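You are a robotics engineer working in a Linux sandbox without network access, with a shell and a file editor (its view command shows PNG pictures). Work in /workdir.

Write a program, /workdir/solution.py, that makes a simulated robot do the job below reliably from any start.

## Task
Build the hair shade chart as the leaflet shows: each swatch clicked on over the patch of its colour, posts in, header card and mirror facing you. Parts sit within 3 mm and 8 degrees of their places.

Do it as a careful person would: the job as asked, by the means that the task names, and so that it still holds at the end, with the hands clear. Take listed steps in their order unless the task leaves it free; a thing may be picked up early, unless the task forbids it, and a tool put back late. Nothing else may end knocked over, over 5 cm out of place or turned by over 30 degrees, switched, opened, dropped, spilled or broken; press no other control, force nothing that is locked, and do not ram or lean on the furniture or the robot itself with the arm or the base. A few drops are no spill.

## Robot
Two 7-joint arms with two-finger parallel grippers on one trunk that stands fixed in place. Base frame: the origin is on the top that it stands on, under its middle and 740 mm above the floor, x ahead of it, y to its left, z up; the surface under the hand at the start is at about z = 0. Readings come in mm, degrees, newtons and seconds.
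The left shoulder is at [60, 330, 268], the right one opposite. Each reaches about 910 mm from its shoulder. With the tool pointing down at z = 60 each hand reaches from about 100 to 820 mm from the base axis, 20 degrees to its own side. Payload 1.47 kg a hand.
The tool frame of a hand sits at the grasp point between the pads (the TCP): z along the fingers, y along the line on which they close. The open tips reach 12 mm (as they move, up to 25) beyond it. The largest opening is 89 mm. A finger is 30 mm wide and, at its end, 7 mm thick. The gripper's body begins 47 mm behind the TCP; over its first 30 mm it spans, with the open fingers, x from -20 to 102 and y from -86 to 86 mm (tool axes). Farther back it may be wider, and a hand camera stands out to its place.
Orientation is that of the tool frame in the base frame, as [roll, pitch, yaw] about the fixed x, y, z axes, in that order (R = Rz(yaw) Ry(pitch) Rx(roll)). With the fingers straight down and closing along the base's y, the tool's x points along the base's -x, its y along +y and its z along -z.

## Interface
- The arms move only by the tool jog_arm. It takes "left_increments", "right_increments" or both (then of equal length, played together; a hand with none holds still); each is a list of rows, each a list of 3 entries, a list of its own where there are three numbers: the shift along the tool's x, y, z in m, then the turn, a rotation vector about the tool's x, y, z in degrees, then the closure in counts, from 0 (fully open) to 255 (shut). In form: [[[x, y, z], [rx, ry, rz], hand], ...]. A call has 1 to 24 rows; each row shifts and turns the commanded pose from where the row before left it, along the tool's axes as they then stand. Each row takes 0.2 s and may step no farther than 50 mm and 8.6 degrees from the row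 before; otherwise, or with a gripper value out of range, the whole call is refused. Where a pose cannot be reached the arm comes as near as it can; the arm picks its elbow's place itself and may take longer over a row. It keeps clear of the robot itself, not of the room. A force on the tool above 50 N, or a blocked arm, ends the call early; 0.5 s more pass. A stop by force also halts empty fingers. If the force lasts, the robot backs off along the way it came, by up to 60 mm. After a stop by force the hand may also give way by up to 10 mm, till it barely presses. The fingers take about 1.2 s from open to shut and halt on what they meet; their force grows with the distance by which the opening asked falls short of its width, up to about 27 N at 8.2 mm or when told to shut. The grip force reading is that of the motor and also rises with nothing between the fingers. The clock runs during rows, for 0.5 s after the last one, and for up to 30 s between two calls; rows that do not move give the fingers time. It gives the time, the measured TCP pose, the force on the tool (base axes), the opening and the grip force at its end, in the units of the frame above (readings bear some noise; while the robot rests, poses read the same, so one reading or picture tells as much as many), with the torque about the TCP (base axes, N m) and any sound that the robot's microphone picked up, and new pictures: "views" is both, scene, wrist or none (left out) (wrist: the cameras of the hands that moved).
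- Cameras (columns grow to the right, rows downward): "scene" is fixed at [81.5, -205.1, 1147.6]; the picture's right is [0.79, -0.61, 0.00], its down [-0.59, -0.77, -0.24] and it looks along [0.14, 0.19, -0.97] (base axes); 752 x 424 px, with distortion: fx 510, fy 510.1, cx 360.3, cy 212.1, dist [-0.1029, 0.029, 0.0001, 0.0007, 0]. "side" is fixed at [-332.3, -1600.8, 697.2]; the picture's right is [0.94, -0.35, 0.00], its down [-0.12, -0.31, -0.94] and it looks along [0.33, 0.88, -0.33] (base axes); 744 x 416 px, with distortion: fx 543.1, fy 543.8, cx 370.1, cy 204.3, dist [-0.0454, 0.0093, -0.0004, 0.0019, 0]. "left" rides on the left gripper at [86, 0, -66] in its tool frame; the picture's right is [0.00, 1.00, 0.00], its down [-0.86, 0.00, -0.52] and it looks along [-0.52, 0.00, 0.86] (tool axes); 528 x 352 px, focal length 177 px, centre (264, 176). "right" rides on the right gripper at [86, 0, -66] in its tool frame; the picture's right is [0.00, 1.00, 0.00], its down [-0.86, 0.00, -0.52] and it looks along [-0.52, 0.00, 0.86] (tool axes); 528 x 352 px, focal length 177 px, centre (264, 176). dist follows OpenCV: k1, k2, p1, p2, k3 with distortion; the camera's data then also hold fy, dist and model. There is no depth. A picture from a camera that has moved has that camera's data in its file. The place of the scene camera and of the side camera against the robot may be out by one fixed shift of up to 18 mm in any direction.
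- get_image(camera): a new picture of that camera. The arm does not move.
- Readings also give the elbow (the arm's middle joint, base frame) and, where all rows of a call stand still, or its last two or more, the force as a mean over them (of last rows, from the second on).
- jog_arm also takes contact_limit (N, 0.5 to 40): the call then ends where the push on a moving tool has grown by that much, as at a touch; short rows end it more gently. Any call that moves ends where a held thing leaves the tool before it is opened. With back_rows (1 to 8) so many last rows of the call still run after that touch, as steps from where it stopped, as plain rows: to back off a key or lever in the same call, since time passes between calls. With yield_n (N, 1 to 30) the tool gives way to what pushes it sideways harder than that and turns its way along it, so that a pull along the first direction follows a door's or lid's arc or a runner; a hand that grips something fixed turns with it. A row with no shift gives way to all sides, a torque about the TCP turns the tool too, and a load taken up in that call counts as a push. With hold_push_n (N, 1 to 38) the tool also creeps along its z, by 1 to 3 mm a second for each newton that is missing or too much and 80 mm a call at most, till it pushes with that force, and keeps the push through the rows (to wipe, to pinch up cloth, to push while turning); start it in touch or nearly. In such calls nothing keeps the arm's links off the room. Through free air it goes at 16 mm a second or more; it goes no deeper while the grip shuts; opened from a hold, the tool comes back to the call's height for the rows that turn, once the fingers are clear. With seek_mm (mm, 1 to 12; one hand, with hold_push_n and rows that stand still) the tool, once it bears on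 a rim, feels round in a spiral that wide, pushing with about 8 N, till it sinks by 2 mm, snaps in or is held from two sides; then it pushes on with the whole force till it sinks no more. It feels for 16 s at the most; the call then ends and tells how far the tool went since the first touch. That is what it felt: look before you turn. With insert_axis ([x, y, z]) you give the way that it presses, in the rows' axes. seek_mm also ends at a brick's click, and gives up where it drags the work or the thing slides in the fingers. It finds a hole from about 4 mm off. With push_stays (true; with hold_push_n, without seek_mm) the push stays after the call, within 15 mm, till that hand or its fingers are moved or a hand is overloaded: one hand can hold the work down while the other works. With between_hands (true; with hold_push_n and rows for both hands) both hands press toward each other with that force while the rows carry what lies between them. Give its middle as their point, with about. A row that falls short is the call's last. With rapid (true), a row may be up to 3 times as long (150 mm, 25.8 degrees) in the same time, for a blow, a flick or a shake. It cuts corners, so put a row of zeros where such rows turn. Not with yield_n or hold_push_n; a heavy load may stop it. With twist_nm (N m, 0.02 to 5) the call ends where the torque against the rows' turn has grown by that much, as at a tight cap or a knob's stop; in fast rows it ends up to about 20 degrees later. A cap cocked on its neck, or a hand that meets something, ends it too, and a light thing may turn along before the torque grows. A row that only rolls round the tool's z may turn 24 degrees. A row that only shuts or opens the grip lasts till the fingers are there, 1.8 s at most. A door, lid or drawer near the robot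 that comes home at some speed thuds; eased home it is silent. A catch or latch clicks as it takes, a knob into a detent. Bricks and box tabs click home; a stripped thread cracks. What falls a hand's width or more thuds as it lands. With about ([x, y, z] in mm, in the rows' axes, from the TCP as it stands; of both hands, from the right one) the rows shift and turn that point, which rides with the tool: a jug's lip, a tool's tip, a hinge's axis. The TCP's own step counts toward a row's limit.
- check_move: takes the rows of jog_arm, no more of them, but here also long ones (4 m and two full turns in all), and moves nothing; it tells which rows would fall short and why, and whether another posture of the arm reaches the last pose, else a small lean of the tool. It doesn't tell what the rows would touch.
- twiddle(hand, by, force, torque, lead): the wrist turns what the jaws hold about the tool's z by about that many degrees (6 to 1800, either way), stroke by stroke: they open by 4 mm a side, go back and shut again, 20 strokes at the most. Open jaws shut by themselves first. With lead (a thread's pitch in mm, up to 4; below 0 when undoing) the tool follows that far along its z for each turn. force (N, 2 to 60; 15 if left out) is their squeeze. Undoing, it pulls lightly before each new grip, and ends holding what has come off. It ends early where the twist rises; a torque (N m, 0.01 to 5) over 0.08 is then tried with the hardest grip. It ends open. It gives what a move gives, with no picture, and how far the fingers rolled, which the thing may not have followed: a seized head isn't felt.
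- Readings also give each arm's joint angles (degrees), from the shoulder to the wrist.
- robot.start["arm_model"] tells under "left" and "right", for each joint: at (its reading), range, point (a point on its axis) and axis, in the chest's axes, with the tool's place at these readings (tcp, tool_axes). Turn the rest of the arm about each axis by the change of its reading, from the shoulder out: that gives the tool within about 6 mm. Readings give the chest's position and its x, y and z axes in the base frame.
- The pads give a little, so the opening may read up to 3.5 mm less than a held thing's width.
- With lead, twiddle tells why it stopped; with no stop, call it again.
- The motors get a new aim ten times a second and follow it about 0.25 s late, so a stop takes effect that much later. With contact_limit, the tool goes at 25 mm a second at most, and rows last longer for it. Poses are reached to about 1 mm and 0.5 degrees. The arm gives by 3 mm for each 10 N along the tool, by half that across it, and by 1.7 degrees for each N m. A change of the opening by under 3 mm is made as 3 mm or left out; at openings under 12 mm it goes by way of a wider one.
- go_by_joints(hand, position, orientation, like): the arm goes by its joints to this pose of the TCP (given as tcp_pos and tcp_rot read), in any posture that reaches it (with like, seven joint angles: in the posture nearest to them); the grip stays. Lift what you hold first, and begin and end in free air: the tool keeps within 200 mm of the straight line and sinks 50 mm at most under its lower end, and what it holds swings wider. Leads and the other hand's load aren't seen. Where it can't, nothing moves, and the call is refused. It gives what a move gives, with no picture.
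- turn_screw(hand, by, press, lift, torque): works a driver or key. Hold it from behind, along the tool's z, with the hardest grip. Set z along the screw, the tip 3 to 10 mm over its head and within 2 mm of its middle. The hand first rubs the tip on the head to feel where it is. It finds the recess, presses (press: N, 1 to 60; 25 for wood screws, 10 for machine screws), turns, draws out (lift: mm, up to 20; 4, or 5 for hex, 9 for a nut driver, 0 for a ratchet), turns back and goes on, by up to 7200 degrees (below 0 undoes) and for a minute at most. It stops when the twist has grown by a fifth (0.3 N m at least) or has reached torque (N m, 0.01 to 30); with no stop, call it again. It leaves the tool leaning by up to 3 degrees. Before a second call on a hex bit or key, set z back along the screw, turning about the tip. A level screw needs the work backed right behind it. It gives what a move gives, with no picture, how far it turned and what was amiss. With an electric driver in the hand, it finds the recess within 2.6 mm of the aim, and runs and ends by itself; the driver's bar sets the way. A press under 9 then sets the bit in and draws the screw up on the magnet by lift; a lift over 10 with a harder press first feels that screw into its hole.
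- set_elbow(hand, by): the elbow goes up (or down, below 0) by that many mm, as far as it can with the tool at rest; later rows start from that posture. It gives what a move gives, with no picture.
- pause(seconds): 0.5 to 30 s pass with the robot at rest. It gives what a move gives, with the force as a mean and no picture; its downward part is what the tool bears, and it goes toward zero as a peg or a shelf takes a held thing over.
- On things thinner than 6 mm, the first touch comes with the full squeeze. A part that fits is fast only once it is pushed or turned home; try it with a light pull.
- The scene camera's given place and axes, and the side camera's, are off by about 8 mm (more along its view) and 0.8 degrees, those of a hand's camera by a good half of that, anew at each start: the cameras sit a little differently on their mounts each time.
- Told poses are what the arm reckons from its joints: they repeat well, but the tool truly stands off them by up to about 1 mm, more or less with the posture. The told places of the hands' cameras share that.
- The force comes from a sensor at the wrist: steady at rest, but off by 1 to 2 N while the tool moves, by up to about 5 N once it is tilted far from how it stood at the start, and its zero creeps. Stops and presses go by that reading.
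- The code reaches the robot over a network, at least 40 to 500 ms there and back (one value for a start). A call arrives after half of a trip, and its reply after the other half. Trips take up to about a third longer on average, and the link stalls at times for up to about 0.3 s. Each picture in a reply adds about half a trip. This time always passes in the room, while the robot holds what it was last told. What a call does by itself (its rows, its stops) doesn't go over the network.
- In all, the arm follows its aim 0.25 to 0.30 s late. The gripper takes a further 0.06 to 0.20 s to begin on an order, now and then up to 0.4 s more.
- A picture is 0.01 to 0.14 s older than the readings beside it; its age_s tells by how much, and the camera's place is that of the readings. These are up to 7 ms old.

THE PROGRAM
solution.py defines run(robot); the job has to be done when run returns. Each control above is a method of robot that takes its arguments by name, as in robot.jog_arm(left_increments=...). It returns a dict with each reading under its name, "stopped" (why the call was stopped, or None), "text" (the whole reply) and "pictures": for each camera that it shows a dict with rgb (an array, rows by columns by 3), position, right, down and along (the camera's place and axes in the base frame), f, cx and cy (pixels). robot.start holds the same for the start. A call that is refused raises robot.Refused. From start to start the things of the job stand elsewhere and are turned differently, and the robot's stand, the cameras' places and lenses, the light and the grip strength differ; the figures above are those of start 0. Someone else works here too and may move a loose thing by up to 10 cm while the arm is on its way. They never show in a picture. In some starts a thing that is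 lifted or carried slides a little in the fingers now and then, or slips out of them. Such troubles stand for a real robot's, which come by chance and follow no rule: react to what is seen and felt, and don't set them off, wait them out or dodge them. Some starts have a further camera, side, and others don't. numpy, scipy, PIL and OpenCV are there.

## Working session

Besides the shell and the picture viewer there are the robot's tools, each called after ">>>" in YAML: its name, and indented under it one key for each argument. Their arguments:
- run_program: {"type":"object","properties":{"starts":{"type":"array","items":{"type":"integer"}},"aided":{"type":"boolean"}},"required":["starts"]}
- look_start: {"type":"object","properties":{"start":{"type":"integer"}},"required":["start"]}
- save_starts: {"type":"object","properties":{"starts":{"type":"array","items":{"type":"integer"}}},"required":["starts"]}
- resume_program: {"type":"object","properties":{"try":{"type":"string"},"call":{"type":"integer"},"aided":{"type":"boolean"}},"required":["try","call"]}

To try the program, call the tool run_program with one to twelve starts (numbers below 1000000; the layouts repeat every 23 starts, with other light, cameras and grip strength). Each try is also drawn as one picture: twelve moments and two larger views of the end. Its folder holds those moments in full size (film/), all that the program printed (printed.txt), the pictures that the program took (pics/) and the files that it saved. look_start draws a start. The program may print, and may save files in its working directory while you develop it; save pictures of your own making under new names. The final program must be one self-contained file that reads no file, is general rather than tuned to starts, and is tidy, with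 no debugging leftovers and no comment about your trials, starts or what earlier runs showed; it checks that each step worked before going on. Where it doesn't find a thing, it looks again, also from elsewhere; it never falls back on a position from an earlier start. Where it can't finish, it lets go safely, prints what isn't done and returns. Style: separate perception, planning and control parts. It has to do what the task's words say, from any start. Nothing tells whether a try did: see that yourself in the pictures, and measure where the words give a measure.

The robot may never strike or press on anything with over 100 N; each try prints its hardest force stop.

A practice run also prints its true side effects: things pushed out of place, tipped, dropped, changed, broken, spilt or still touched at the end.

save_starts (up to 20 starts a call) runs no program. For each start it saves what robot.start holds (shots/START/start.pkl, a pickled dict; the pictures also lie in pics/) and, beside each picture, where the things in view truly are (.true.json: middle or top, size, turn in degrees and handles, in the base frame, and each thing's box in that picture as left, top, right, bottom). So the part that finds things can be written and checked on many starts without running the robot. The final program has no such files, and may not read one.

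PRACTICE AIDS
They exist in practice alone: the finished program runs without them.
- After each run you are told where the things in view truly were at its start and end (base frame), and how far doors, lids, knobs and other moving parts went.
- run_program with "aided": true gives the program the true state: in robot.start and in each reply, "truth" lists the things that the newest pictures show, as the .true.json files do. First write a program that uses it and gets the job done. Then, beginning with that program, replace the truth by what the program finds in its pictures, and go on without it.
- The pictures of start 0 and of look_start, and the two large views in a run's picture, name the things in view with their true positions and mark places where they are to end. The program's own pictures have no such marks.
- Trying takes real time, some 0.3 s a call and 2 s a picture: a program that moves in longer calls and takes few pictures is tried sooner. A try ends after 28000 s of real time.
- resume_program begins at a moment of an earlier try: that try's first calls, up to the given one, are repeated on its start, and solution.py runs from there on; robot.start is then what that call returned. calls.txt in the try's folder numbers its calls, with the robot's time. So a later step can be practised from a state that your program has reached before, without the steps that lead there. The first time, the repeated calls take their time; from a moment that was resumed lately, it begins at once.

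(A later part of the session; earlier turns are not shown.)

```bash
cd /workdir && cat src/d_world.py src/d_xfind.py
```

```text
@dataclass(eq=False)
class Thing:
    name: str
    solid: Solid
    pose: np.ndarray
    colour: np.ndarray = None
    seen: np.ndarray = None  # the pose in which a search last found it
    fitted: bool = False  # whether it sits in its place on the board
    clicked: bool = False  # whether it was heard to snap on

    @property
    def corners(self):
        return carry(self.pose, self.solid.corners)

    @property
    def fallen(self):
        """Whether it does anything but stand upright on the table."""
        return self.pose[2, 2] < 0.9999 or abs(self.pose[2, 3]) > 1

    def gap(self, points):
        return self.solid.gap(carry(inverse(self.pose), points))

    def hides(self, eye, points):
        """Which points lie behind the thing."""
        return self.solid.entry(carry(inverse(self.pose), eye), (points - eye) @ self.pose[:3, :3]) < 0.95


class World:
    """What is known of the table and of the things on it."""

    TALLEST = 290.0  # nothing on the table reaches higher

    def __init__(self):
        self.things, self.board, self.leaflet, self.rack = [], None, None, None
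        self.floor = self.TALLEST  # the arms keep above this until the things are found
        self.outline = np.zeros((0, 2))
        self.table_sides = self.walls = None

    def besides(self, *things):
        return [thing for thing in self.things if thing not in things]

    @property
    def large(self):
        return [thing for thing in self.things if thing.solid.high[2] > 40 and thing.solid.radius > 70]

    def hides(self, eye, points):
        """Which points lie behind a large thing."""
        return np.any([thing.hides(eye, points) for thing in self.large] + [np.zeros(len(points))], 0)

    def before(self, part, pictures):
        """The things, other than the board, that hide some of a part."""
        return [thing for thing in self.besides(part, self.board)
                if any(thing.hides(picture.eye, part.corners).any() for picture in pictures)]

    def occupied(self, points):
        """Which points lie inside the table or inside a thing."""
        return np.min([points[:, 2], *[thing.gap(points) for thing in self.things]], 0) < -1.5

    def missed_in(self, pictures):
        """The loose parts in whose places a picture shows bare table."""
        def gone(part, picture):
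            inner = grow(picture.silhouette(part.solid, part.pose), -1) & ~picture.hidden
            return inner.sum() > 60 and picture.foreign[inner].mean() < 0.3

        return [part for part in self.things
                if part.solid in PART_COUNTS and not part.fitted and any(gone(part, picture) for picture in pictures)]

    def widen(self, picture):
        """Add the bare table that a picture shows.  Walls may stand anywhere beyond it, except behind the robot."""
        points = np.r_[self.outline, picture.table_points(), block((-30, 150), 700, (0,))[:, :2]]
        self.outline = cv2.approxPolyDP(cv2.convexHull(points.astype(np.float32)), 4, True)[:, 0].astype(float)
        self.table_sides = ConvexHull(self.outline).equations
        self.walls = ConvexHull(np.r_[self.outline, [(-450, -560), (-450, 560)]]).equations

    def inside(self, places):
        """How far places lie inside the table's edge."""
        return -(places[..., :2] @ self.table_sides[:, :2].T + self.table_sides[:, 2]).max(-1)

    def room(self, places, level, part):
        """The free distance around places, to the table's edge and to all but a part that rises above a level."""
        points = np.c_[places[:, :2], np.full(len(places), level + 6)]
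        return np.min([self.inside(points)] + [piece.gap(carry(inverse(thing.pose), points))
                                               for thing in self.besides(part) for piece in thing.solid.pieces
                                               if carry(thing.pose, piece.corners)[:, 2].max() > level + 2], 0)

    def gap(self, points, ignore=(), table=True):
        """The free distance around points; far things are left out."""
        gaps = -(points[:, :2] @ self.walls[:, :2].T + self.walls[:, 2]).max(1)
        if table:
            gaps = np.minimum(gaps, points[:, 2] - self.floor)
        low = np.flatnonzero(points[:, 2] < self.TALLEST + 90)
        for thing in self.things:
            if thing not in ignore:
                local = carry(inverse(thing.pose), points[low])
                near = ((local > thing.solid.low - 90) & (local < thing.solid.high + 90)).all(1)
                if near.any():
                    gaps[low[near]] = np.minimum(gaps[low[near]], thing.solid.gap(local[near]))
        return gaps


# ---- finding the things ------------------------------------------------------

# For each kind of part: its name, the heights at which it is sought, and the turns that leave its outline much the same.
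KINDS = {SWATCH: ('swatch', (8,), (0, 180)), POST: ('post', (30, 60, 90), (0, 45, 90, 135)),
         MIRROR: ('mirror', (6, 55, 70, 85), (0, 180))}
# How a part may come to lie, each time with its length along y.
LYING = {SWATCH: (np.eye(4), turn(y=90), turn(y=-90), turn(x=13) @ turn(y=180)),
         POST: (turn(x=94), turn(x=93) @ turn(z=90)),
         MIRROR: (turn(x=-83), turn(z=180) @ turn(x=118))}
# Patches of spots that have a part's colour; those of a swatch are its label and its hair.
PAINTED = {SWATCH: (grid(np.linspace(-9, 9, 7), (-9, -6, 6, 9), [18]), grid((-4, 0, 4), np.linspace(-44, -22, 6), [12])),
           POST: (grid([0], (-4, 4), range(10, 100, 10)),),
           MIRROR: (grid((-3, 3), [0], range(6, 40, 6)),)}
PATCH_SPOTS = grid((-18, -15, 15, 18), np.linspace(-8, 8, 5), [BOARD_TOP])
SCRIPT_SPOTS = grid(range(-58, 59, 2), [-2.5], range(51, 68, 2))  # where the card has its red script
MARGIN_SPOTS = grid([*range(-97, -76, 2), *range(77, 98, 2)], [-2.5], range(51, 68, 2))


def best_turn(solid, pose, pictures, turns, *settings, **options):
    """Refine a pose from several turns about the solid's middle; gives the best pose and its share of edges met."""
    middle = shift(*carry(pose, solid.middle))
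    return max((refine(solid, middle @ turn(z=yaw) @ inverse(middle) @ pose, pictures, *settings, **options) for yaw in turns),
               key=lambda fit: fit[1])


def calibrate(board, pictures):
    """The mounting error of one hand's camera, the board's pose as it sees it, and the share of edges met."""
    numbers, met = fit_edges(BOARD, pictures, lambda numbers, picture:
                             inverse(picture.told @ twist(numbers[:6])) @ board @ flat(*numbers[6:]),
                             (4, 4, 4, 0.5, 0.5, 0.5, 8, 8, 3), (8, 6, *ROUGH))
    return twist(numbers[:6]), board @ flat(*numbers[6:]), met


def find_board(world, pictures):
    """The board's rough pose; None if it does not show."""
    pose = Area(world, pictures, [], 8).search(BOARD, [10], range(0, 180, 5), 1)[0][1]
    own = max(([picture for picture in pictures if picture.side == side] for side in ('left', 'right')), key=len)
    poses = [refine(BOARD, pose @ turn(z=yaw), pictures, reaches=(8, 6, 4, 3))[0] for yaw in (0, 180)]
    _, pose, met = max((calibrate(pose, own) for pose in poses), key=lambda fit: fit[2])
    return pose if met > 0.7 else None


def find_large(world, pictures, solid, heights):
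    """The pose of a large thing; None if it does not show."""
    pose = Area(world, pictures, world.things, 6).search(solid, heights, range(0, 360, 5), 1)[0][1]
    pose, met = best_turn(solid, pose, pictures, (0, 180), (20, 20, 0, 0, 0, 8), (10, 8, 6, *ROUGH), others=world.things)
    return pose if met > 0.5 else None


def print_evidence(card, pictures):
    """Above zero if the face of the card that is at the front in a pose shows print, below if it is blank.

    The script is darker and redder than the margins beside it.
    """
    contrasts = []
    for picture in pictures:
        patches = [picture.project(carry(card, spots)) for spots in (SCRIPT_SPOTS, MARGIN_SPOTS)]
        facing = unit(carry(inverse(card), picture.eye) - CARD.middle)[1] < -0.25
        if facing and all(picture.shows(pixels).mean() > 0.45 for pixels in patches):
            script, margins = (picture.sample(picture.look, pixels[picture.shows(pixels)][None])[0] for pixels in patches)
            contrasts.append((script.mean(0) - np.median(margins, 0)) @ (-1, 2, 0))
    return np.median(contrasts) - 0.16 if contrasts else 0.0


def face_up(card, pictures):
    """The card's pose or its twin, turned about the upright, whichever has the print in front; None if neither face shows."""
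    evidence = print_evidence(card, pictures) - print_evidence(card @ turn(z=180), pictures)
    return card @ turn(z=180 * (evidence < 0)) if abs(evidence) > 0.05 else None


def find_racked_card(world, pictures):
    """The pose of the card if it stands or leans in its rack; else None."""
    slot = world.rack.pose @ CARD_SLOT
    pose, met = max((refine(CARD, slot @ shift(y=aside) @ turn(x=lean), pictures, (4, 2, 0, 4, 0, 1), frame=slot)
                     for aside, lean in grid((-2, 2), (-6, -3, 0, 3, 6))), key=itemgetter(1))
    return face_up(pose, pictures) if met > 0.5 else None


def find_dropped_card(world, pictures):
    """The pose of the card if it stands in the posts' grooves, tipped or not, or leans on the posts; else None."""
    seat, chance = world.board.pose @ CARD_SEAT, np.random.default_rng(0)
    floor = world.board.pose @ shift(*CARD_SEAT[:2, 3], BOARD_TOP)
    guesses = [seat] + [floor @ resting(CARD, turn(y=tip)) for tip in (-23, -15, -7, 7, 15, 23)]
    guesses += [floor @ shift(y=side * 13) @ resting(CARD, turn(x=side * lean)) for side, lean in grid((-1, 1), (0, 12, 25))]

    def fitted(guess):
        return refine(CARD, guess, pictures, (8, 5, 8, 6, 6, 4), (8, 6, *ROUGH[1:]), seat @ shift(*CARD.middle))

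    fits = [fitted(guess @ shift(along)) for guess in guesses for along in (-10, 0, 10)]
    for _ in range(20):
        fits.append(fitted(max(fits, key=itemgetter(1))[0] @ twist(chance.normal(0, (5, 3, 5, 3, 3, 1)))))
    pose, met = max(fits, key=itemgetter(1))
    return pose if met > 0.55 and print_evidence(pose, pictures) > 0 else None


def find_parts(world, pictures):
    """The loose parts that stand upright on the table."""
    area, candidates, found = Area(world, pictures, world.things, 3), [], []
    for solid, count in PART_COUNTS.items():
        name, heights, turns = KINDS[solid]
        for score, pose in area.search(solid, heights, range(0, 45 if solid is POST else 360, 15), count + 3):
            pose, met = best_turn(solid, pose, pictures, turns, (6, 6, 0, 0, 0, 15), ROUGH[2:], others=world.things)
            candidates.append((score + 2 * met, Thing(name, solid, pose)))
    for merit, part in sorted(candidates, key=itemgetter(0), reverse=True):
        free = all((other.gap(carry(part.pose, part.solid.body)) < 1).mean() < 0.05 for other in found + world.things)
        if merit > 1.75 and free and sum(other.solid is part.solid for other in found) < PART_COUNTS[part.solid]:
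            found.append(part)
    return found


def find_clutter(world, pictures):
    """Boxes, a little taller than a post, around whatever else stands on the table."""
    area = Area(world, pictures, world.things, 4)
    mean, least = area.layer(10)
    count, labels = cv2.connectedComponents(grow(grow((mean > 0.6) & (least > 0.4), -3), 3).astype(np.uint8))
    outlines = [cv2.convexHull(area.places[labels == label].astype(np.float32))[:, 0] for label in range(1, count)]
    return [Thing('clutter', Solid(Piece([(x, y, z) for x, y in outline for z in (0, POST_HEIGHT + 2)], None)), np.eye(4))
            for outline in outlines]


def colour_at(points, pictures):
    """The usual look of a patch of points, against that of the table."""
    looks = []
    for picture in sorted(pictures, key=lambda picture: np.linalg.norm(picture.eye - points[0])):
        pixels = picture.project(points)
        if picture.shows(pixels).all():
            looks.append(np.median(picture.sample(picture.look, pixels[None])[0], 0) - picture.table)
    return np.median(looks[:7], 0) if looks else np.zeros(3)


def colour_of(solid, pose, pictures):
    return np.mean([colour_at(carry(pose, spots), pictures) for spots in PAINTED[solid]], 0)


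def pair_colours(first, second):
    """For each of the first colours, the number of its match among the second."""
    first, second = [(colours - np.mean(colours, 0)) / np.std(colours, 0) * [0.6, 1, 1] for colours in (first, second)]
    return linear_sum_assignment(cdist(first, second, 'sqeuclidean'))[1]


def resting(solid, tilt):
    """The pose of a tilted solid that touches the table, with its middle over the origin."""
    return shift(*-carry(tilt, solid.middle)[:2], -carry(tilt, solid.corners)[:, 2].min()) @ tilt


def guess_poses(solid, area, tinted):
    """Poses in which a part may stand or lie, on the table, on the board or on other parts."""
    _, heights, turns = KINDS[solid]
    lying, poses = [resting(solid, tilt) for tilt in LYING[solid]], []
    for where, level in ((area, 0), (area, BOARD_TOP), (tinted, BOARD_TOP), (tinted, BOARD_TOP + 14)):
        for _, pose in where.search(solid, [level + 11], range(0, 360, 10), 3, shift(z=level) @ lying[0]):
            poses += [pose @ inverse(lying[0]) @ turn(z=yaw) @ rest for rest in lying for yaw in (0, 180)]
        for _, pose in where.search(solid, np.add(heights, level), range(0, 360, 15), 1, shift(z=level)):
            poses += [pose @ turn(z=yaw) for yaw in turns]
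    return poses


def find_stray(world, pictures, part, around):
    """The likeliest pose of a part that was moved or has fallen, and the share of its edges met."""
    solid, chance = part.solid, np.random.default_rng(len(pictures))
    area, tinted = Area(world, pictures, world.things, 3, around), Area(world, pictures, [], 3, around, part.colour)
    middle = shift(*solid.middle)

    def judged(guess):
        pose, met = refine(solid, guess, pictures, (6, 6, 5, 8, 8, 12), ROUGH[1:], others=world.large)
        points = carry(pose, solid.body)
        filled = area.at(points[None])[0].mean()
        paint = tinted.at(carry(pose, np.concatenate(PAINTED[solid]))[None])[0].mean()
        paint = paint if pose[2, 2] > -0.8 else 0.3 - paint  # upside down, the colour is hidden
        return 2 * met + filled + 0.5 * paint - 3 * world.occupied(points).mean(), pose, met

    def improved(fit, tries):
        for _ in range(tries):
            nudge = middle @ twist(chance.normal(0, (4, 4, 4, 12, 12, 12))) @ inverse(middle)
            fit = max(fit, judged(fit[1] @ nudge), key=itemgetter(0))
        return fit

    fits = [judged(guess) for guess in [part.pose, part.seen, *guess_poses(solid, area, tinted)] if guess is not None]
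    for kept, tries in ((10, 4), (5, 8), (2, 20)):
        fits = [improved(fit, tries) for fit in sorted(fits, key=itemgetter(0))[-kept:]]
    _, pose, met = max(fits, key=itemgetter(0))
    if pose[2, 2] > 0.996 and abs(pose[2, 3]) < 3:
        pose = refine(solid, flat(*pose[:2, 3], heading(pose)), pictures, reaches=FINE, others=world.large)[0]
    return pose, met


def register(world, picture, *held):
    """Correct the place of a picture's camera by the board in it; gives the correction."""
    board = world.board.pose
    seen, _ = refine(BOARD, board, [picture], (1.5, 1.5, 0.3, 0.1, 0.1, 0.3), ROUGH[2:], board, [*world.besides(world.board), *held])
    correction = board @ inverse(seen)
    picture.pose = correction @ picture.pose
    return correction


def fit_in_hand(solid, pose, tool, pictures):
    """The pose of a held part and the share of edges met.  Only two cameras can tell how it has slid."""
    pads = tool @ shift(z=15)
    if len(pictures) == 1:
        return refine(solid, pose, pictures, (1, 0.5, 0.1, 0.1, 0.1, 0.5), ROUGH[2:], pads)
    spread = (4, 1, 4, 5, 5, 4) if solid is MIRROR else (4, 0.5, 4, 0.5, 5, 1)  # a round rim can roll between the pads
    return refine(solid, pose, pictures, spread, ROUGH, pads, restarts=25)


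def sits(world, part, pictures):
    """Whether registered pictures show a part where it was put.  One alone cannot tell its height."""
    spread = (2, 2, 2 if len(pictures) > 1 else 0.2, 1, 1, 2)
    pose, met = refine(part.solid, part.pose, pictures, spread, ROUGH[1:], part.pose, world.before(part, pictures))
    reversed_card = part.solid is CARD and print_evidence(pose, pictures) < print_evidence(pose @ turn(z=180), pictures)
    return met > 0.4 and alike(pose, part.pose, 5, 8) and not reversed_card
```

```bash
cd /workdir && cat src/e_planning.py src/f_planner.py
```

```text
# =============================================================================
# Planning
# =============================================================================

CAMERA_MOUNT = shift(86, 0, -66) @ turn(y=-31.1) @ turn(z=90)  # the hand's camera in the tool frame
DOWN = turn(y=180)  # fingers down, closing along y
GAZE = turn(y=-18) @ DOWN @ turn(z=90)  # a camera that has what lies below it clear of the fingers
OPEN = 88.8
ELBOWS = (0, -35, 35, -70, 70)  # angles of the third joint that are tried
FOLDS = ((-45, 0, 125, 0, 100), (-15, 0, 105, 0, 90), (-40, 0, 90, 0, 100))  # joints 2 to 6 of an arm held high
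MAST = np.concatenate([beads(*capsule) for capsule in MAST_CAPSULES])


@dataclass(eq=False)
class Viewpoint:
    arm: 'Arm'
    posture: np.ndarray
    camera: np.ndarray


class Arm:
    """The joints and the body of one arm.  Postures are given as rows of seven angles."""

    def __init__(self, side, start):
        model = start['arm_model'][side]
        chest = shift(*start['chest position'])
        chest[:3, :3] = np.array(start['chest axes']).T
        self.side, self.rest, self.limits = side, np.array(model['at']), np.array(model['range'])
        self.points, self.axes = carry(chest, model['point']), unit(np.array(model['axis']) @ chest[:3, :3].T)
        self.tcp = shift(*model['tcp'])
        self.tcp[:3, :3] = Rotation.from_matrix(np.array(model['tool_axes']).T).as_matrix()
        self.tcp = chest @ self.tcp
        self.spins = np.zeros((7, 4, 4))
        for spin, point, axis in zip(self.spins, self.points, self.axes):
            spin[:3, :3] = np.cross(np.eye(3), axis)
            spin[:3, 3] = np.cross(point, axis)
        self.foot, self.sense = self.points[0] * [1, 1, 0], np.sign(self.axes[0, 2])
        upright = self.frames(np.zeros((1, 7)))[0]
        spheres, links = [], []
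        for link, *capsule in ARM_CAPSULES:
            for *centre, radius in beads(*capsule):
                spheres.append([*carry(inverse(upright[link]), self.foot + np.multiply(centre, [1, self.sense, 1])), radius])
                links.append(link)
        self.spheres, self.links = np.array(spheres), np.array(links)
        self.posture, self.opening, self.load = self.rest, OPEN, None  # kept up to date by the control

    def frames(self, postures):
        """How each link has moved from the posture of the arm's model."""
        angles = np.radians(postures - self.rest)[..., None, None]
        steps = np.eye(4) + np.sin(angles) * self.spins + (1 - np.cos(angles)) * (self.spins @ self.spins)
        frames = [np.broadcast_to(np.eye(4), steps[:, 0].shape)]
        for joint in range(7):
            frames.append(frames[-1] @ steps[:, joint])
        return np.stack(frames, 1)

    def tool(self, postures):
        return self.frames(postures)[:, -1] @ self.tcp

    def body(self, postures, opening, load=None):
        """Centres, radii and link numbers of the spheres of the arm, the hand and its load (link 8)."""
        hand = hand_spheres(opening)
        load = np.zeros((0, 4)) if load is None else load
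        carried = np.r_[hand, load]
        centres = np.r_[self.spheres[:, :3], carry(self.tcp, carried[:, :3])]
        links = np.r_[self.links, np.full(len(hand), 7), np.full(len(load), 8)]
        frames = self.frames(postures)
        moved = [centres[links == link] @ frames[:, min(link, 7), :3, :3].swapaxes(1, 2) + frames[:, min(link, 7), None, :3, 3]
                 for link in range(9)]
        return np.concatenate(moved, 1), np.r_[self.spheres[:, 3], carried[:, 3]], links

    def spheres_now(self, first, last):
        """The larger spheres (x, y, z, radius) of some links of the arm as it stands."""
        centres, radii, links = self.body(self.posture[None], self.opening, self.load)
        return np.c_[centres[0], radii][(links >= first) & (links <= last) & ((radii > 5) | (links == 8))]

    def seeds(self, poses, elbow):
        """Postures with the elbow up from which to search for these tool poses."""
        wrist = poses[:, :3, 3] - 250 * poses[:, :3, 2] - self.foot
        postures = np.tile([0.0, 0, 0, 110, 0, 70, 0], (len(poses), 1))
        postures[:, 0], postures[:, 2] = self.sense * np.degrees(np.arctan2(wrist[:, 1], wrist[:, 0])) - 0.7 * elbow, elbow
        across = np.einsum('nij,ni->nj', self.tool(postures)[:, :3, :3], poses[:, :3, 0])
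        roll = np.sign(self.axes[6] @ self.tcp[:3, 2])
        postures[:, 6] = roll * np.degrees(np.arctan2(across[:, 1], across[:, 0]))
        return postures

    def solve(self, poses, seeds):
        """Postures for tool poses with the third joint as in the seeds, and which of them are good."""
        postures, errors = np.array(seeds, float), np.full(len(poses), np.inf)
        for _ in range(30):
            busy = np.flatnonzero(errors > 0.1)
            if not len(busy):
                break
            frames = self.frames(postures[busy])
            tool, goal = frames[:, -1] @ self.tcp, poses[busy]
            axes = (frames[:, :7, :3, :3] @ self.axes[:, :, None])[..., 0]
            points = (frames[:, :7, :3, :3] @ self.points[:, :, None])[..., 0] + frames[:, :7, :3, 3]
            effect = np.concatenate([np.cross(axes, tool[:, None, :3, 3] - points), 250 * axes], -1)
            effect[:, 2] = 0
            miss = np.c_[goal[:, :3, 3] - tool[:, :3, 3], 125 * np.cross(tool[:, :3, :3], goal[:, :3, :3], axis=1).sum(2)]
            errors[busy] = np.linalg.norm((goal - tool)[:, :3] * [100, 100, 100, 1], axis=(1, 2))
            step = np.degrees(effect @ np.linalg.solve(effect.swapaxes(1, 2) @ effect + 100 * np.eye(6), miss[..., None]))[..., 0]
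            postures[busy] += step * 25 / np.maximum(np.abs(step).max(1, keepdims=True), 25)
        postures[:, 6] = (postures[:, 6] + 180) % 360 - 180
        return postures, (errors < 1) & (self.slack(postures) > 10)

    def slack(self, postures):
        """How many degrees the nearest joint limit is away."""
        return np.minimum(postures - self.limits[:, 0], self.limits[:, 1] - postures).min(-1)


def way_through(postures):
    return np.concatenate([np.linspace(*ends, 4) for ends in zip(postures, postures[1:])])


class Planner:
    """Finds postures and ways that keep the arms clear of the room and of each other."""

    MARGIN = 12.0  # what a hand or its load keeps free in passing

    def __init__(self, world, arms):
        self.world, self.arms, self.chance = world, arms, np.random.default_rng(0)
        self.trunk = np.concatenate([MAST] + [np.add(ARM_BASE, [*arm.foot, 0]) for arm in arms])

    def other(self, arm):
        return self.arms[arm is self.arms[0]]

    def trunk_gap(self, points):
        return (cdist(points, self.trunk[:, :3]) - self.trunk[:, 3]).min(1)

    def clearance(self, arm, postures, opening, load=None, touched=(), alone=False):
        """The least free distance in each posture.

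        The fingers and the load may come near the touched things, if any, and then
        near the table too, and the load near the trunk.  When alone, the other arm
        counts as parked away.
        """
        centres, radii, links = arm.body(postures, opening, load)
        fine = (links == 8) | (radii < 6)
        radii = radii + np.where(links < 7, 10, np.where(fine, 0, 3))
        moving, inner, outer = links >= 3, links <= 2, links >= 5
        gaps = [self.world.gap(centres[:, chosen].reshape(-1, 3), ignore, not ignore).reshape(len(postures), -1) - radii[chosen]
                for chosen, ignore in ((fine, touched), (moving & ~fine, ()))]
        other = self.other(arm)
        fixed = np.r_[self.trunk, other.spheres_now(0, 1), other.spheres_now(2, 0 if alone else 8) + [0, 0, 0, 15]]
        to_fixed = (cdist(centres[:, moving].reshape(-1, 3), fixed[:, :3]) - fixed[:, 3]).min(1)
        gaps.append(to_fixed.reshape(len(postures), -1) - radii[moving] - np.where(links[moving] == 8, -15 * bool(touched), 6))
        to_own = np.linalg.norm(centres[:, outer, None] - centres[:, None, inner], axis=-1) - radii[inner]
        gaps.append(to_own.min(2) - radii[outer] + 8)
        return np.concatenate(gaps, 1).min(1)

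    def free_postures(self, arm, poses):
        """For each pose of the open hand the plainest posture in free air, and which poses have one."""
        found, done = np.zeros((len(poses), 7)), np.zeros(len(poses), bool)
        near = np.linalg.norm(poses[:, :3, 3] - 150 * poses[:, :3, 2] - arm.points[1], axis=1) < 800
        for elbow in ELBOWS:
            left = np.flatnonzero(near & ~done)
            postures, good = arm.solve(poses[left], arm.seeds(poses[left], elbow))
            if good.any():
                good[good] = self.clearance(arm, postures[good], OPEN, alone=True) > self.MARGIN
            found[left[good]], done[left[good]] = postures[good], True
        return found, done

    @staticmethod
    def travel(first, second):
        return np.linalg.norm((first - second) * [1, 1, 0.7, 0.7, 0.4, 0.4, 0.3], axis=-1)

    def passable(self, arm, first, second):
        """Whether the straight way by the joints is clear; near its ends it need only get no tighter."""
        postures = np.linspace(first, second, int(self.travel(first, second)) + 3)
        clear = self.clearance(arm, postures, arm.opening, arm.load)
        gone = np.r_[0, np.linalg.norm(np.diff(arm.tool(postures)[:, :3, 3], axis=0), axis=1).cumsum()]
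        needed = np.minimum(self.MARGIN, np.minimum(clear[0] + 0.1 * gone, clear[-1] + 0.1 * (gone[-1] - gone)))
        return (clear > needed - 2).all()

    def route(self, arm, goal):
        """Postures that lead the arm to a goal, each within an easy step of the last; None if there are none."""
        if self.clearance(arm, goal[None], arm.opening, arm.load)[0] < -6:
            return None
        ends = np.array([arm.posture, goal])
        offsets = [(0, 0, rise) for rise in (50, 110, 200, 300)] + [(x, y, 60) for x, y in circle(60, 6)]
        beside, good = arm.solve(np.array([shift(*offset) @ tool for offset in offsets for tool in arm.tool(ends)]),
                                 np.tile(ends, (len(offsets), 1)))
        folded = [np.r_[turned, shape, ends[:, 6].mean()] for turned in np.linspace(*ends[:, 0], 3) for shape in FOLDS]
        stops = np.r_[beside[good], folded]
        scattered = self.chance.normal(stops[self.chance.integers(len(stops), size=80)], (30, 20, 25, 20, 20, 20, 20))
        way = self.shortest_way(arm, ends, stops) or self.shortest_way(arm, ends, np.r_[stops, scattered[arm.slack(scattered) > 12]])
        return way and [posture for step in zip(way, way[1:]) for posture in self.split(arm, *step)]

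    def shortest_way(self, arm, ends, stops):
        """A list of postures from one end to the other by way of some of the stops; None if none is found."""
        stops = np.r_[ends, stops[self.clearance(arm, stops, arm.opening, arm.load) > self.MARGIN]]
        costs, tried = self.travel(stops[:, None], stops) + 20, set()
        while len(tried) < 200:
            lengths, before = dijkstra(costs, indices=0, return_predecessors=True)
            if np.isinf(lengths[1]):
                break
            way = [1]
            while way[0]:
                way.insert(0, before[way[0]])
            for step in zip(way, way[1:]):
                if step not in tried:
                    tried.add(step)
                    if not self.passable(arm, *stops[list(step)]):
                        costs[step] = costs[step[::-1]] = np.inf
                        break
            else:
                return list(stops[way])
        return None

    def split(self, arm, first, second):
        """Halve a step until the tool stays near its straight line."""
        path = arm.tool(np.linspace(first, second, 9))[:, :3, 3]
        bulge = np.linalg.norm(path - np.linspace(path[0], path[-1], 9), axis=1).max()
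        if bulge < 130 and path[:, 2].min() > path[[0, -1], 2].min() - 30:
            return [second]
        middle = (first + second) / 2
        return self.split(arm, first, middle) + self.split(arm, middle, second)

    def room(self, arm, postures, others):
        """How far the spheres of the other arm, in each of its postures, stay from an arm in all of its own."""
        centres, radii, _ = arm.body(np.asarray(postures), OPEN, arm.load)
        other_centres, other_radii, links = self.other(arm).body(np.asarray(others), OPEN)
        big, other_big = radii > 6, (links >= 2) & (other_radii > 6)
        gaps = cdist(other_centres[:, other_big].reshape(-1, 3), centres[:, big].reshape(-1, 3)) - np.tile(radii[big], len(postures))
        return gaps.min(1).reshape(len(others), -1) - other_radii[other_big]

    def parkings(self, arm):
        """Postures in which an arm can wait, held high."""
        parkings = np.array([np.r_[turned, shape, 0] for turned in range(-150, 91, 20) for shape in FOLDS])
        return parkings[self.clearance(arm, parkings, OPEN, arm.load, alone=True) > self.MARGIN]

    def best_parkings(self, idle, postures):
        """Parkings that leave the other arm room in some postures and on its way through them, the best one first."""
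        arm, parkings = self.other(idle), self.parkings(idle)
        at_work = self.room(arm, postures, parkings).min(1).clip(max=60)
        on_way = self.room(arm, way_through([arm.posture, *postures]), parkings).clip(max=220)
        crowding = 30 * np.log(np.exp(-on_way / 30).mean(1))
        return parkings[np.argsort(0.2 * self.travel(parkings, idle.posture) + crowding - 5 * at_work)]

    def viewpoints(self, cameras, arms):
        """The postures that bring the camera of one of the arms to some of these poses."""
        options = []
        for arm in arms:
            postures, good = self.free_postures(arm, cameras @ inverse(CAMERA_MOUNT))
            options += [Viewpoint(arm, posture, camera) for posture, camera in zip(postures[good], cameras[good])]
        return options

    def high_viewpoints(self):
        """Views down on the table from above everything that stands on it."""
        places = grid(np.arange(-100, 800, 150), np.arange(-750, 751, 150))
        return self.viewpoints(np.array([flat(x, y, yaw) @ shift(z=420) @ GAZE for x, y in places[self.world.inside(places) > 60]
                                         for yaw in range(0, 360, 60)]), self.arms)

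    def viewpoints_on(self, points, arms, distances, slants):
        """Views from all round that show most of some points, a little above the picture's middle."""
        cameras = [shift(*points.mean(0)) @ turn(z=yaw) @ turn(y=-slant) @ shift(z=distance) @ GAZE
                   for yaw, distance, slant in grid(range(0, 360, 30), distances, slants)]
        return [view for view in self.viewpoints(np.array(cameras), arms) if self.in_sight(view, points).mean() > 0.7]

    def in_sight(self, view, points):
        """Which points a viewpoint will show, clear of the fingers, the robot's body and the large things."""
        seen = carry(inverse(view.camera), points)
        across, down = seen[:, :2].T / np.maximum(seen[:, 2], 1)
        centres, radii, links = view.arm.body(view.posture[None], OPEN)
        spheres = np.r_[np.c_[centres[0], radii][links < 7], self.other(view.arm).spheres_now(0, 1), MAST]
        eye = view.camera[:3, 3]
        framed = (np.abs(across) < 1.4) & (down > -0.92) & (down < 0.12)
        return framed & ~blocked(eye, unit(points - eye), spheres) & ~self.world.hides(eye, points)
```

```bash
cd /workdir && cat src/g_grips.py src/h_control.py
```

```text
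# ---- gripping and carrying parts --------------------------------------------

class Grip:
    """A pinch on a part: at the origin of a frame, along its y, with the hand leaning about that line."""

    def __init__(self, frame, width, lean, cost, play=15):
        self.tool = frame @ turn(y=lean) @ DOWN @ shift(z=10 - finger_tip(width))
        self.width, self.cost = width, cost + (lean / 12) ** 2
        self.skew = np.eye(4)  # how the part turns as the fingers close on it
        self.opening, self.release = (width + play, max(width + 8, 16)) if width else (0, 0)

    def hover(self, pose, rise=None):
        """The tool backed away from the part; by default until it is above all small things."""
        tool = pose @ self.tool
        tip = carry(tool, (0, 0, finger_tip(self.width)))
        way_out = unit([0, 0, 1] - tool[2, 1] * tool[:3, 1])  # upwards along the pads
        return shift(*way_out * (max(60, (122 - tip[2]) / way_out[2]) if rise is None else rise)) @ tool


def grips(frame, width, leans, cost=0.0, play=15):
    """Pinches with the camera on either side."""
    return [Grip(frame @ turn(z=yaw), width, lean, cost, play) for yaw in (0, 180) for lean in leans]


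def lowest_corner(lean):
    """Where the leaning fingers reach lowest, in the frame of their grip."""
    return carry(turn(y=lean), (15 * np.sign(lean), 0, -10))


def swatch_grips(leans, cost=0.0, play=15):
    """The head is held by its sides, with the fingertips just above its underside."""
    return [grip for lean in leans for grip in grips(shift(z=3 - lowest_corner(lean)[2]) @ turn(z=90), 26, [lean], cost, play)]


def post_grips(yaw, width, cost):
    """The column is held by the middle of the fingers or, where room is scarce, by their leading halves."""
    frame = shift(z=72) @ turn(z=yaw)
    return grips(frame, width, LEANS, cost) + [Grip(frame @ turn(z=side) @ shift(9 * np.sign(lean), 0, 8), width, lean, cost + 5, 10)
                                               for side in (0, 180) for lean in LEANS[1:]]


def touches(spot, cost):
    """The tips of the shut fingers on the origin of a frame."""
    return [Grip(spot @ turn(z=yaw) @ shift(*-lowest_corner(lean)), 0, lean, cost)
            for lean in LEANS[:7] for yaw in range(0, 360, 45)]


LEANS = (0, 15, -15, 28, -28, 40, -40, 52)
GRIPS = {
    SWATCH: swatch_grips(LEANS) + swatch_grips(LEANS[:5], cost=8, play=8),
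    POST: post_grips(0, 16, cost=0) + post_grips(90, 20, cost=1),
    MIRROR: grips(shift(*DISC[:3, 3]) @ turn(z=90), 58, LEANS) + grips(DISC @ shift(z=10), 8, LEANS, cost=6, play=24),
    CARD: [grip for along in (0, -40, 40) for grip in grips(shift(along, 0, 66), 5, LEANS[:5], abs(along) / 5, play=27)]}
PRESSES = touches(shift(z=18), 0)  # on a swatch's head
DRAGS = PRESSES + touches(shift(0, -32, 14), 14)  # on its head or on its hair
FEET = [(x, y, 6, 9) for x, y in grid((-8, 8), (-8, 8))]
FILLINGS = {SWATCH: beads((0, 0, 9), (0, -50, 9), 15),
            POST: np.r_[beads((0, 0, 30), (0, 0, 96), 13), FEET],
            MIRROR: np.r_[[(*DISC[:3, 3], 30), (0, 0, 28, 12)], FEET],
            CARD: np.concatenate([beads((-102, 0, z), (102, 0, z), 8) for z in (6, 42, 79)])}
LIFTS = {SWATCH: 52, POST: 52, MIRROR: 52, CARD: 105}  # how high above its place a part is carried


# Where a fallen part can be pinched: a frame with the fingers closing along y, the width, and spots (x, z) of the faces.
HEAD_SIDE, HEAD_TOP = [grid(np.linspace(-12, 12, 9), np.linspace(-high, high, 9)) for high in (8, 12)]
COLUMN = grid((-6, 0, 6), np.linspace(-10, 10, 5))
PINCHES = {SWATCH: ((shift(z=9) @ turn(z=90), 26, HEAD_SIDE), (shift(z=9), 26, HEAD_SIDE), (shift(z=9) @ turn(x=90), 18, HEAD_TOP)),
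           POST: [(shift(z=z) @ turn(z=yaw), width, COLUMN) for z in (76, 36) for yaw, width in ((0, 16), (90, 20))],
           MIRROR: ((DISC @ turn(z=90), 58, grid(np.linspace(-3, 3, 5), (-3, 0, 3))),)}
# The tilts at which a fallen part is let go, the best first.  A swatch that lies on its side or upside down is first
# stood on its head's end.  The last of these tilts leave it to settle by itself.
RIGHTINGS = {SWATCH: ([np.eye(4), turn(x=-35)], [turn(x=-98), turn(x=-90) @ turn(z=10), turn(x=-90) @ turn(z=-10)]),
             POST: ([np.eye(4)],), MIRROR: ([np.eye(4)],)}


def load_of(solid, held):
    """Spheres in the tool frame that fill a part which sits in the hand with a pose."""
    return np.c_[carry(held, FILLINGS[solid][:, :3]), FILLINGS[solid][:, 3]]


@dataclass
class Reach:
    """How a hand comes down on a part and lifts it."""
    cost: float
    postures: np.ndarray  # from hovering (first) by the grip to the lifted part (last)


@dataclass
class Transfer:
    cost: float
    arm: Arm
    grip: Grip
    goal: np.ndarray
    pick: Reach
    place: Reach


class Errand:
    """Plans how a part gets to its goal: directly, or by way of a stop where it is gripped anew."""

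    EASY = 18.0  # a transfer that costs no more is taken as it is

    def __init__(self, planner, part, failed=()):
        self.planner, self.world, self.part, self.failed = planner, planner.world, part, list(failed)
        self.reaches = {}
        self.parkings = {arm: planner.parkings(planner.other(arm)) for arm in planner.arms}

    def reach(self, arm, grip, pose, opening):
        key = arm, grip, pose.tobytes(), opening
        if key not in self.reaches:
            self.reaches[key] = self.find_reach(arm, grip, pose, opening)
        return self.reaches[key]

    def find_reach(self, arm, grip, pose, opening):
        part, board = self.part, self.world.board
        top, bottom = grip.hover(pose), grip.hover(pose, 0)
        tools = np.array([shift(*share * (top - bottom)[:3, 3]) @ bottom for share in (1, 0.7, 0.45, 0.2, 0)]
                         + [shift(z=share * LIFTS[part.solid]) @ bottom for share in (0.5, 1)])
        edges = carry(pose, part.solid.samples[::2, :3])
        touched = [part, board] if edges[:, 2].min() > SOCKET_FLOOR - 2 else [part]
        holders = touched + [thing for thing in self.world.things if thing.gap(edges).min() < 4]
        load, best = load_of(part.solid, inverse(grip.tool)) if grip.width else None, None
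        for elbow in ELBOWS:
            if best and best.cost <= abs(elbow) / 12:
                break
            postures, good = arm.solve(tools, arm.seeds(tools, elbow))
            if good.all() and np.ptp(postures, axis=0).max() < 60:
                clear = min(self.planner.clearance(arm, postures[:5], opening, None, touched, alone=True).min(),
                            self.planner.clearance(arm, postures[5:], grip.width, load, holders, alone=True).min() + 5,
                            self.planner.room(arm, postures[::2], self.parkings[arm]).min(1).max() - 30)
                cost = abs(elbow) / 12 + 2 * max(0, 9 - clear) + 0.5 * max(0, 25 - arm.slack(postures).min())
                if clear > 1 and (not best or cost < best.cost):
                    best = Reach(cost, postures)
        return best

    def direct(self, start, goals, choices, limit=np.inf):
        """The cheapest transfer from a pose to one of some goals; None if there is none within a cost."""
        options = [(grip.cost + 6 * self.failed.count((arm, grip)) + np.linalg.norm(start[:3, 3] - arm.foot) / 400, arm, grip)
                   for arm in self.planner.arms for grip in choices]
        best = None
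        for cost, arm, grip in sorted(options, key=lambda option: option[0]):
            pick = cost < limit and self.reach(arm, grip, start @ grip.skew, grip.opening)
            for goal in goals if pick and cost + pick.cost < limit else ():
                place = self.reach(arm, grip, goal, grip.release)
                total = cost + pick.cost + place.cost if place else np.inf
                if total < limit:
                    best, limit = Transfer(total, arm, grip, goal, pick, place), total
        return best

    def room_around(self, places, level=0):
        """The free distance around places on the table or on the board, the part itself aside."""
        points = np.c_[places[:, :2], np.full(len(places), level + 9)]
        return np.minimum(self.world.room(points, level, self.part), self.planner.trunk_gap(points))

    def free_stops(self, tilt=np.eye(4)):
        """Poses of the part with room all round, those near it and near the board first."""
        places = grid(*[np.arange(low, high, 30) for low, high in zip(self.world.outline.min(0), self.world.outline.max(0))])
        room = np.minimum(self.room_around(places), cdist(places, [arm.foot[:2] for arm in self.planner.arms]).min(1) - 150)
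        away = cdist(places, [self.part.pose[:2, 3], self.world.board.pose[:2, 3]]).sum(1)
        spots = []
        for index in np.argsort(away - 8 * np.minimum(room, 90)):
            if room[index] > 55 and all(np.linalg.norm(places[index] - spot) > 90 for spot in spots):
                spots.append(places[index])
        return [flat(*spot, heading(self.part.pose) + yaw) @ resting(self.part.solid, tilt)
                for spot in spots[:8] for yaw in (0, 45, -45, 90, -90, 135, -135, 180)]

    def drag_stops(self):
        """Poses to which the part can be dragged in a straight line, the roomiest first."""
        part, stops = self.part, []
        level = BOARD_TOP if part.corners[:, 2].min() > 12 else 0
        outline, middle = carry(part.pose, part.solid.samples[::5, :3])[:, :2], carry(part.pose, part.solid.middle)[:2]
        room = self.room_around(outline, level).min()
        for step in np.concatenate([circle(length, 16) for length in (15, 30, 55, 80)]):
            rooms = [self.room_around(outline + share * step, level).min() for share in np.linspace(0.2, 1, 5)]
            borne = not level or self.world.board.gap(np.r_[middle + step, BOARD_TOP / 2]) < -8
            if borne and min(rooms) > min(room - (3 if part.fallen else 0.5), 8):
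                luck = self.planner.chance.exponential(6 * len(self.failed[1:]))
                stops.append((np.linalg.norm(step) / 5 - rooms[-1] + luck, shift(*step) @ part.pose))
        return [stop for _, stop in sorted(stops, key=itemgetter(0))]

    def detour(self, best, stops, choices, goals=None):
        """A much cheaper transfer than the best so far, to a stop from where the part is easy to take to its goals, or just to take."""
        limit = best.cost - 5 if best else np.inf
        for stop in stops:
            if limit < self.EASY:
                break
            first = self.direct(self.part.pose, [stop], choices, limit)
            if first and self.direct(stop, goals or [stop], GRIPS[self.part.solid], self.EASY - 4):
                best, limit = first, first.cost - 5
        return best

    def best_pinch(self, start, end, frame, width, face, lean, play):
        """The grip with a lean that covers most of a face, with the hand clear at the start and at the end; else None."""
        options = [Grip(frame @ turn(y=lean) @ shift(aside, 0, back) @ turn(y=-lean), width, lean, (15 - play) / 2, play)
                   for aside, back in grid((0, -6, 6, -12, 12, -16, 16), np.arange(-2, 25, 1.5))]
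        tools = np.array([grip.tool for grip in options])
        on_pads = (face - tools[:, None, :3, 3]) @ tools[:, :3, :3] - [0, 0, finger_tip(width) - 16]
        covered = (np.abs(on_pads[..., ::2]) < (14, 15)).all(2).mean(1)
        hand = np.r_[hand_spheres(width + 2), hand_spheres(width + play)]
        needed = hand[:, 3] + np.where(hand[:, 3] < 6, 2, 5)
        for index in np.argsort(-covered, kind='stable')[:np.count_nonzero(covered > 0.06)]:
            centres = carry(tools[index], hand[:, :3])
            first, last = carry(start, centres), carry(end, centres)
            if ((np.minimum(first[:, 2], last[:, 2]) > needed).all() and (self.part.solid.gap(centres) > hand[:, 3] - 0.5).all()
                    and (np.minimum(self.world.gap(first, [self.part]), self.planner.trunk_gap(first) - 9) > needed).all()):
                options[index].cost += 20 * (1 - covered[index]) + 2 / covered[index] - 2
                return options[index]
        return None

    def pinches(self, start, end, frame, width, spots, plays):
        """Grips on one pair of faces that can take the part from one pose to another."""
        face, found = carry(frame, np.insert(spots, 1, 0, axis=1)), []
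        for pinch in (frame, frame @ turn(z=180)):
            first, last = (np.degrees(np.arctan2(*(pose @ pinch)[2, [0, 2]])) for pose in (start, end))
            for lean, play in grid((0, -15, 15, -25, 25, -33, 33, -45, 45, -56, 56), plays):
                last_lean = (first + lean - last + 180) % 360 - 180
                grip = abs(last_lean) < 86 and self.best_pinch(start, end, pinch @ turn(y=first), width, face, lean, play)
                if grip:
                    grip.cost += (last_lean / 16) ** 2 + self.planner.chance.exponential(3 * len(self.failed[1:]))
                    found.append(grip)
        return found

    def turning_grips(self, start, tilt):
        """Grips that can take the part from a pose and set it on the table with a tilt.

        Where the faces to be pinched stand askew, the fingers may also close level and so turn the part.
        """
        end, found = resting(self.part.solid, tilt), []
        for frame, width, spots in PINCHES[self.part.solid]:
            upwards = (start @ frame)[2, :3]
            if abs(upwards[1]) < 0.65 and abs((end @ frame)[2, 1]) < 0.01:
                found += self.pinches(start, end, frame, width, spots, (15, 8))
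                roll = np.degrees(np.arcsin(upwards[1]))
                skew = frame @ turn(*roll * unit(np.cross(upwards, (0, 1, 0)))) @ inverse(frame)
                for grip in self.pinches(start @ skew, end, frame, width, spots, [15]) if abs(roll) > 8 else ():
                    grip.skew, grip.cost = skew, grip.cost + abs(roll) / 8
                    found.append(grip)
        return sorted(found, key=lambda grip: grip.cost)[:12]

    def righting(self, start):
        """A transfer that leaves a fallen part on the table, upright or nearer to it; None if there is none."""
        for tilts in RIGHTINGS[self.part.solid]:
            best = None
            for tilt in tilts:
                best = self.direct(start, self.free_stops(tilt), self.turning_grips(start, tilt), best.cost if best else np.inf) or best
            if best:
                return best
        return None

    def can_take(self, pose, tilt):
        return any(self.reach(arm, grip, pose @ grip.skew, grip.opening)
                   for grip in self.turning_grips(pose, tilt) for arm in self.planner.arms)

    def shifting(self, tilt):
        """A transfer that takes a fallen part as it lies to where it can be righted; None if there is none."""
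        choices = self.turning_grips(self.part.pose, tilt)
        for stop in self.free_stops(tilt):
            first = self.direct(self.part.pose, [stop], choices)
            if first and self.righting(stop):
                return first
        return None

    def freeing(self, tilt):
        """A drag that takes a fallen part to where the fingers fit round it; None if there is none."""
        start, solid = self.part.pose, self.part.solid
        above = shift(z=100) @ shift(*(start @ PINCHES[solid][0][0])[:3, 3])
        depth = solid.entry((inverse(start) @ above)[:3, 3], -start[2, :3])
        choices = touches(inverse(start) @ above @ shift(z=-depth), 0)
        for stop in self.drag_stops():
            first = self.direct(start, [stop], choices)
            if first and self.can_take(stop, tilt):
                return first
        return None

    def recovery(self):
        """The next transfer of a fallen part; None if there is none."""
        start = self.part.pose
        tilt = max(LYING[self.part.solid], key=lambda tilt: tilt[2, :3] @ start[2, :3])
        return self.righting(start) or (self.shifting if self.can_take(start, tilt) else self.freeing)(tilt)

    def plan(self, goals):
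        """The next transfer of the part; None if it cannot be brought to any of the goals."""
        solid, start = self.part.solid, self.part.pose
        if self.part.fitted:
            return self.direct(start, [start], PRESSES)
        if solid is CARD:
            return self.direct(start, goals, GRIPS[CARD])
        if self.part.fallen:
            return self.recovery()
        best = self.detour(self.direct(start, goals, GRIPS[solid]), self.free_stops(), GRIPS[solid], goals)
        if not best or best.cost > self.EASY + 5:
            best = self.detour(best, self.free_stops(), self.turning_grips(start, np.eye(4)), goals)
        return self.detour(best, self.drag_stops(), DRAGS) if solid is SWATCH else best


# =============================================================================
# Control
# =============================================================================


class Trouble(Exception):
    """A step did not work out; what it was after may be tried again."""


class Hand:
    """Moves one arm and reads its sensors."""

    WIDTHS, COUNTS = (0, 4.8, 15.6, 26.4, 36.4, 54.4, 71.6, OPEN), (255, 240, 210, 180, 150, 100, 50, 0)

    def __init__(self, rig, arm):
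        self.rig, self.arm, self.side = rig, arm, arm.side
        self.closure = 0
        self.camera_error = np.eye(4)
        self.aim = self.pose  # the pose that the arm was last told

    def reading(self, name):
        return np.array(self.rig.reply[f'{self.side}_{name}'], float)

    @property
    def pose(self):
        pose = shift(*self.reading('tcp_pos'))
        pose[:3, :3] = Rotation.from_euler('xyz', self.reading('tcp_rot'), degrees=True).as_matrix()
        return pose

    def go_by_joints(self, posture):
        """Go straight by the joints; tells whether the robot took the call."""
        goal = self.arm.tool(posture[None])[0]
        angles = Rotation.from_matrix(goal[:3, :3]).as_euler('xyz', degrees=True)
        try:
            stopped = self.rig.call('go_by_joints', hand=self.side, position=goal[:3, 3].tolist(),
                                    orientation=angles.tolist(), like=posture.tolist())['stopped']
        except self.rig.robot.Refused:
            return False
        self.aim = self.pose if stopped else goal
        if stopped:
            raise Trouble(f'the {self.side} arm was stopped on its way')
        return True

    def go(self, posture):
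        """Go to a posture.  Where the robot refuses, go part of the way, and the rest by rows; turn back if they fall short."""
        for share in (0.5, 0.5, None):
            if self.go_by_joints(posture):
                return
            if share:
                self.go_by_joints(self.arm.posture + share * (posture - self.arm.posture))
        start = self.aim
        steps = int(np.abs(posture - self.arm.posture).sum() / 3) + 2
        if not self.follow(self.arm.tool(np.linspace(self.arm.posture, posture, steps)[1:])):
            self.feel(start)
            raise Trouble(f'the {self.side} arm cannot get to where it should')

    def jog(self, steps, **options):
        """Play rows of jog_arm, each given as a shift and a rotation vector."""
        rows = [[(step[:3] / 1000).tolist(), step[3:].tolist(), self.closure] for step in steps]
        return self.rig.call('jog_arm', **{f'{self.side}_increments': rows}, **options)

    def follow(self, poses, **options):
        """Go through poses that lie close together; tells whether the hand got to the last without being stopped."""
        steps = [untwist(inverse(before) @ after) for before, after in zip([self.aim, *poses], poses)]
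        arrived = all(not self.jog(steps[first:first + 24], **options)['stopped'] for first in range(0, len(steps), 24))
        arrived = arrived and not any('out of reach' in key for key in self.rig.reply) and apart(self.pose, poses[-1])[0] < 5
        self.aim = poses[-1] if arrived else self.pose
        return arrived

    def feel(self, goal, stride=30.0, **options):
        """Go straight towards a pose; tells whether the hand got there."""
        step = untwist(inverse(self.aim) @ goal)
        count = int(max(np.linalg.norm(step[:3]) / stride, np.linalg.norm(step[3:]) / 6)) + 1
        return self.follow([self.aim @ twist(step * (done + 1) / count) for done in range(count)], **options)

    def move(self, goal, stride=30.0, **options):
        if not self.feel(goal, stride, **options):
            raise Trouble(f'the {self.side} hand was stopped')

    def push(self, force, steps, **options):
        """Play rows while pushing straight down, then aim at where the hand has come to; gives the last upward force."""
        reply = self.jog(steps, hold_push_n=force, insert_axis=(-self.aim[2, :3]).tolist(), **options)
        reached, self.aim = self.reading('force')[2], self.pose
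        if not reply['stopped']:
            self.go_by_joints(self.arm.posture)
        return reached

    def press(self, force, **options):
        return self.push(force, np.zeros((8, 6)), **options)

    def set_opening(self, width):
        closure = int(np.interp(width, self.WIDTHS, self.COUNTS))
        if closure != self.closure:
            self.closure = closure
            self.jog(np.zeros((1, 6)))

    def picture(self):
        shot = self.rig.robot.get_image(camera=self.side)['pictures'][self.side]
        return self.rig.picture(shot, self)


class Rig:
    """The robot: both hands, and the planner that keeps them clear."""

    def __init__(self, robot, world):
        self.robot, self.reply = robot, robot.start
        self.sounds = ''  # what has been heard since this was last cleared
        arms = [Arm(side, robot.start) for side in ('left', 'right')]
        self.hands = {arm: Hand(self, arm) for arm in arms}
        self.planner = Planner(world, arms)
        self.take(robot.start)

    def take(self, reply):
        self.reply, self.sounds = reply, self.sounds + str(reply.get('heard', ''))
        for arm, hand in self.hands.items():
            arm.posture, arm.opening = hand.reading('joint angles'), float(hand.reading('gripper_width'))
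        return reply

    def call(self, name, **arguments):
        return self.take(getattr(self.robot, name)(**arguments))

    def picture(self, shot, hand=None):
        """Make a picture from a shot of a hand's camera, or of a fixed one."""
        spheres = [arm.spheres_now(0, 6 if other is hand else 7) for arm, other in self.hands.items()]
        pieces = [carry(other.pose, corners) for arm, other in self.hands.items() for corners in hand_pieces(arm.opening)]
        return Picture(shot, hand and hand.side, np.concatenate([MAST, *spheres]), pieces,
                       hand.camera_error if hand else np.eye(4))

    def travel(self, arm, posture):
        """Bring an arm to a posture by a clear way; tells whether there was one."""
        route = self.planner.route(arm, posture)
        for stop in route or ():
            self.hands[arm].go(stop)
        return route is not None

    def park(self, idle, postures):
        """Take an arm out of the way of the other one's postures."""
        for parking in self.planner.best_parkings(idle, postures)[:4]:
            if self.planner.travel(parking, idle.posture) < 8 or self.travel(idle, parking):
                return

    def bring(self, arm, *postures, room=60):
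        """Bring an arm to the first of some postures, with room around all of them."""
        idle = self.planner.other(arm)
        rooms = self.planner.room(arm, [arm.posture], [idle.posture]).min(), room + 5
        if any(self.planner.room(arm, way, [idle.posture]).min() < needed
               for way, needed in ((postures, room), (way_through([arm.posture, postures[0]]), min(rooms) - 5))):
            if rooms[0] < 90:
                self.park(arm, [idle.posture])
            self.park(idle, postures)
        if not self.travel(arm, postures[0]):
            self.park(arm, [idle.posture])
            self.park(idle, postures)
            if not self.travel(arm, postures[0]):
                raise Trouble(f'there is no clear way for the {arm.side} arm')
```

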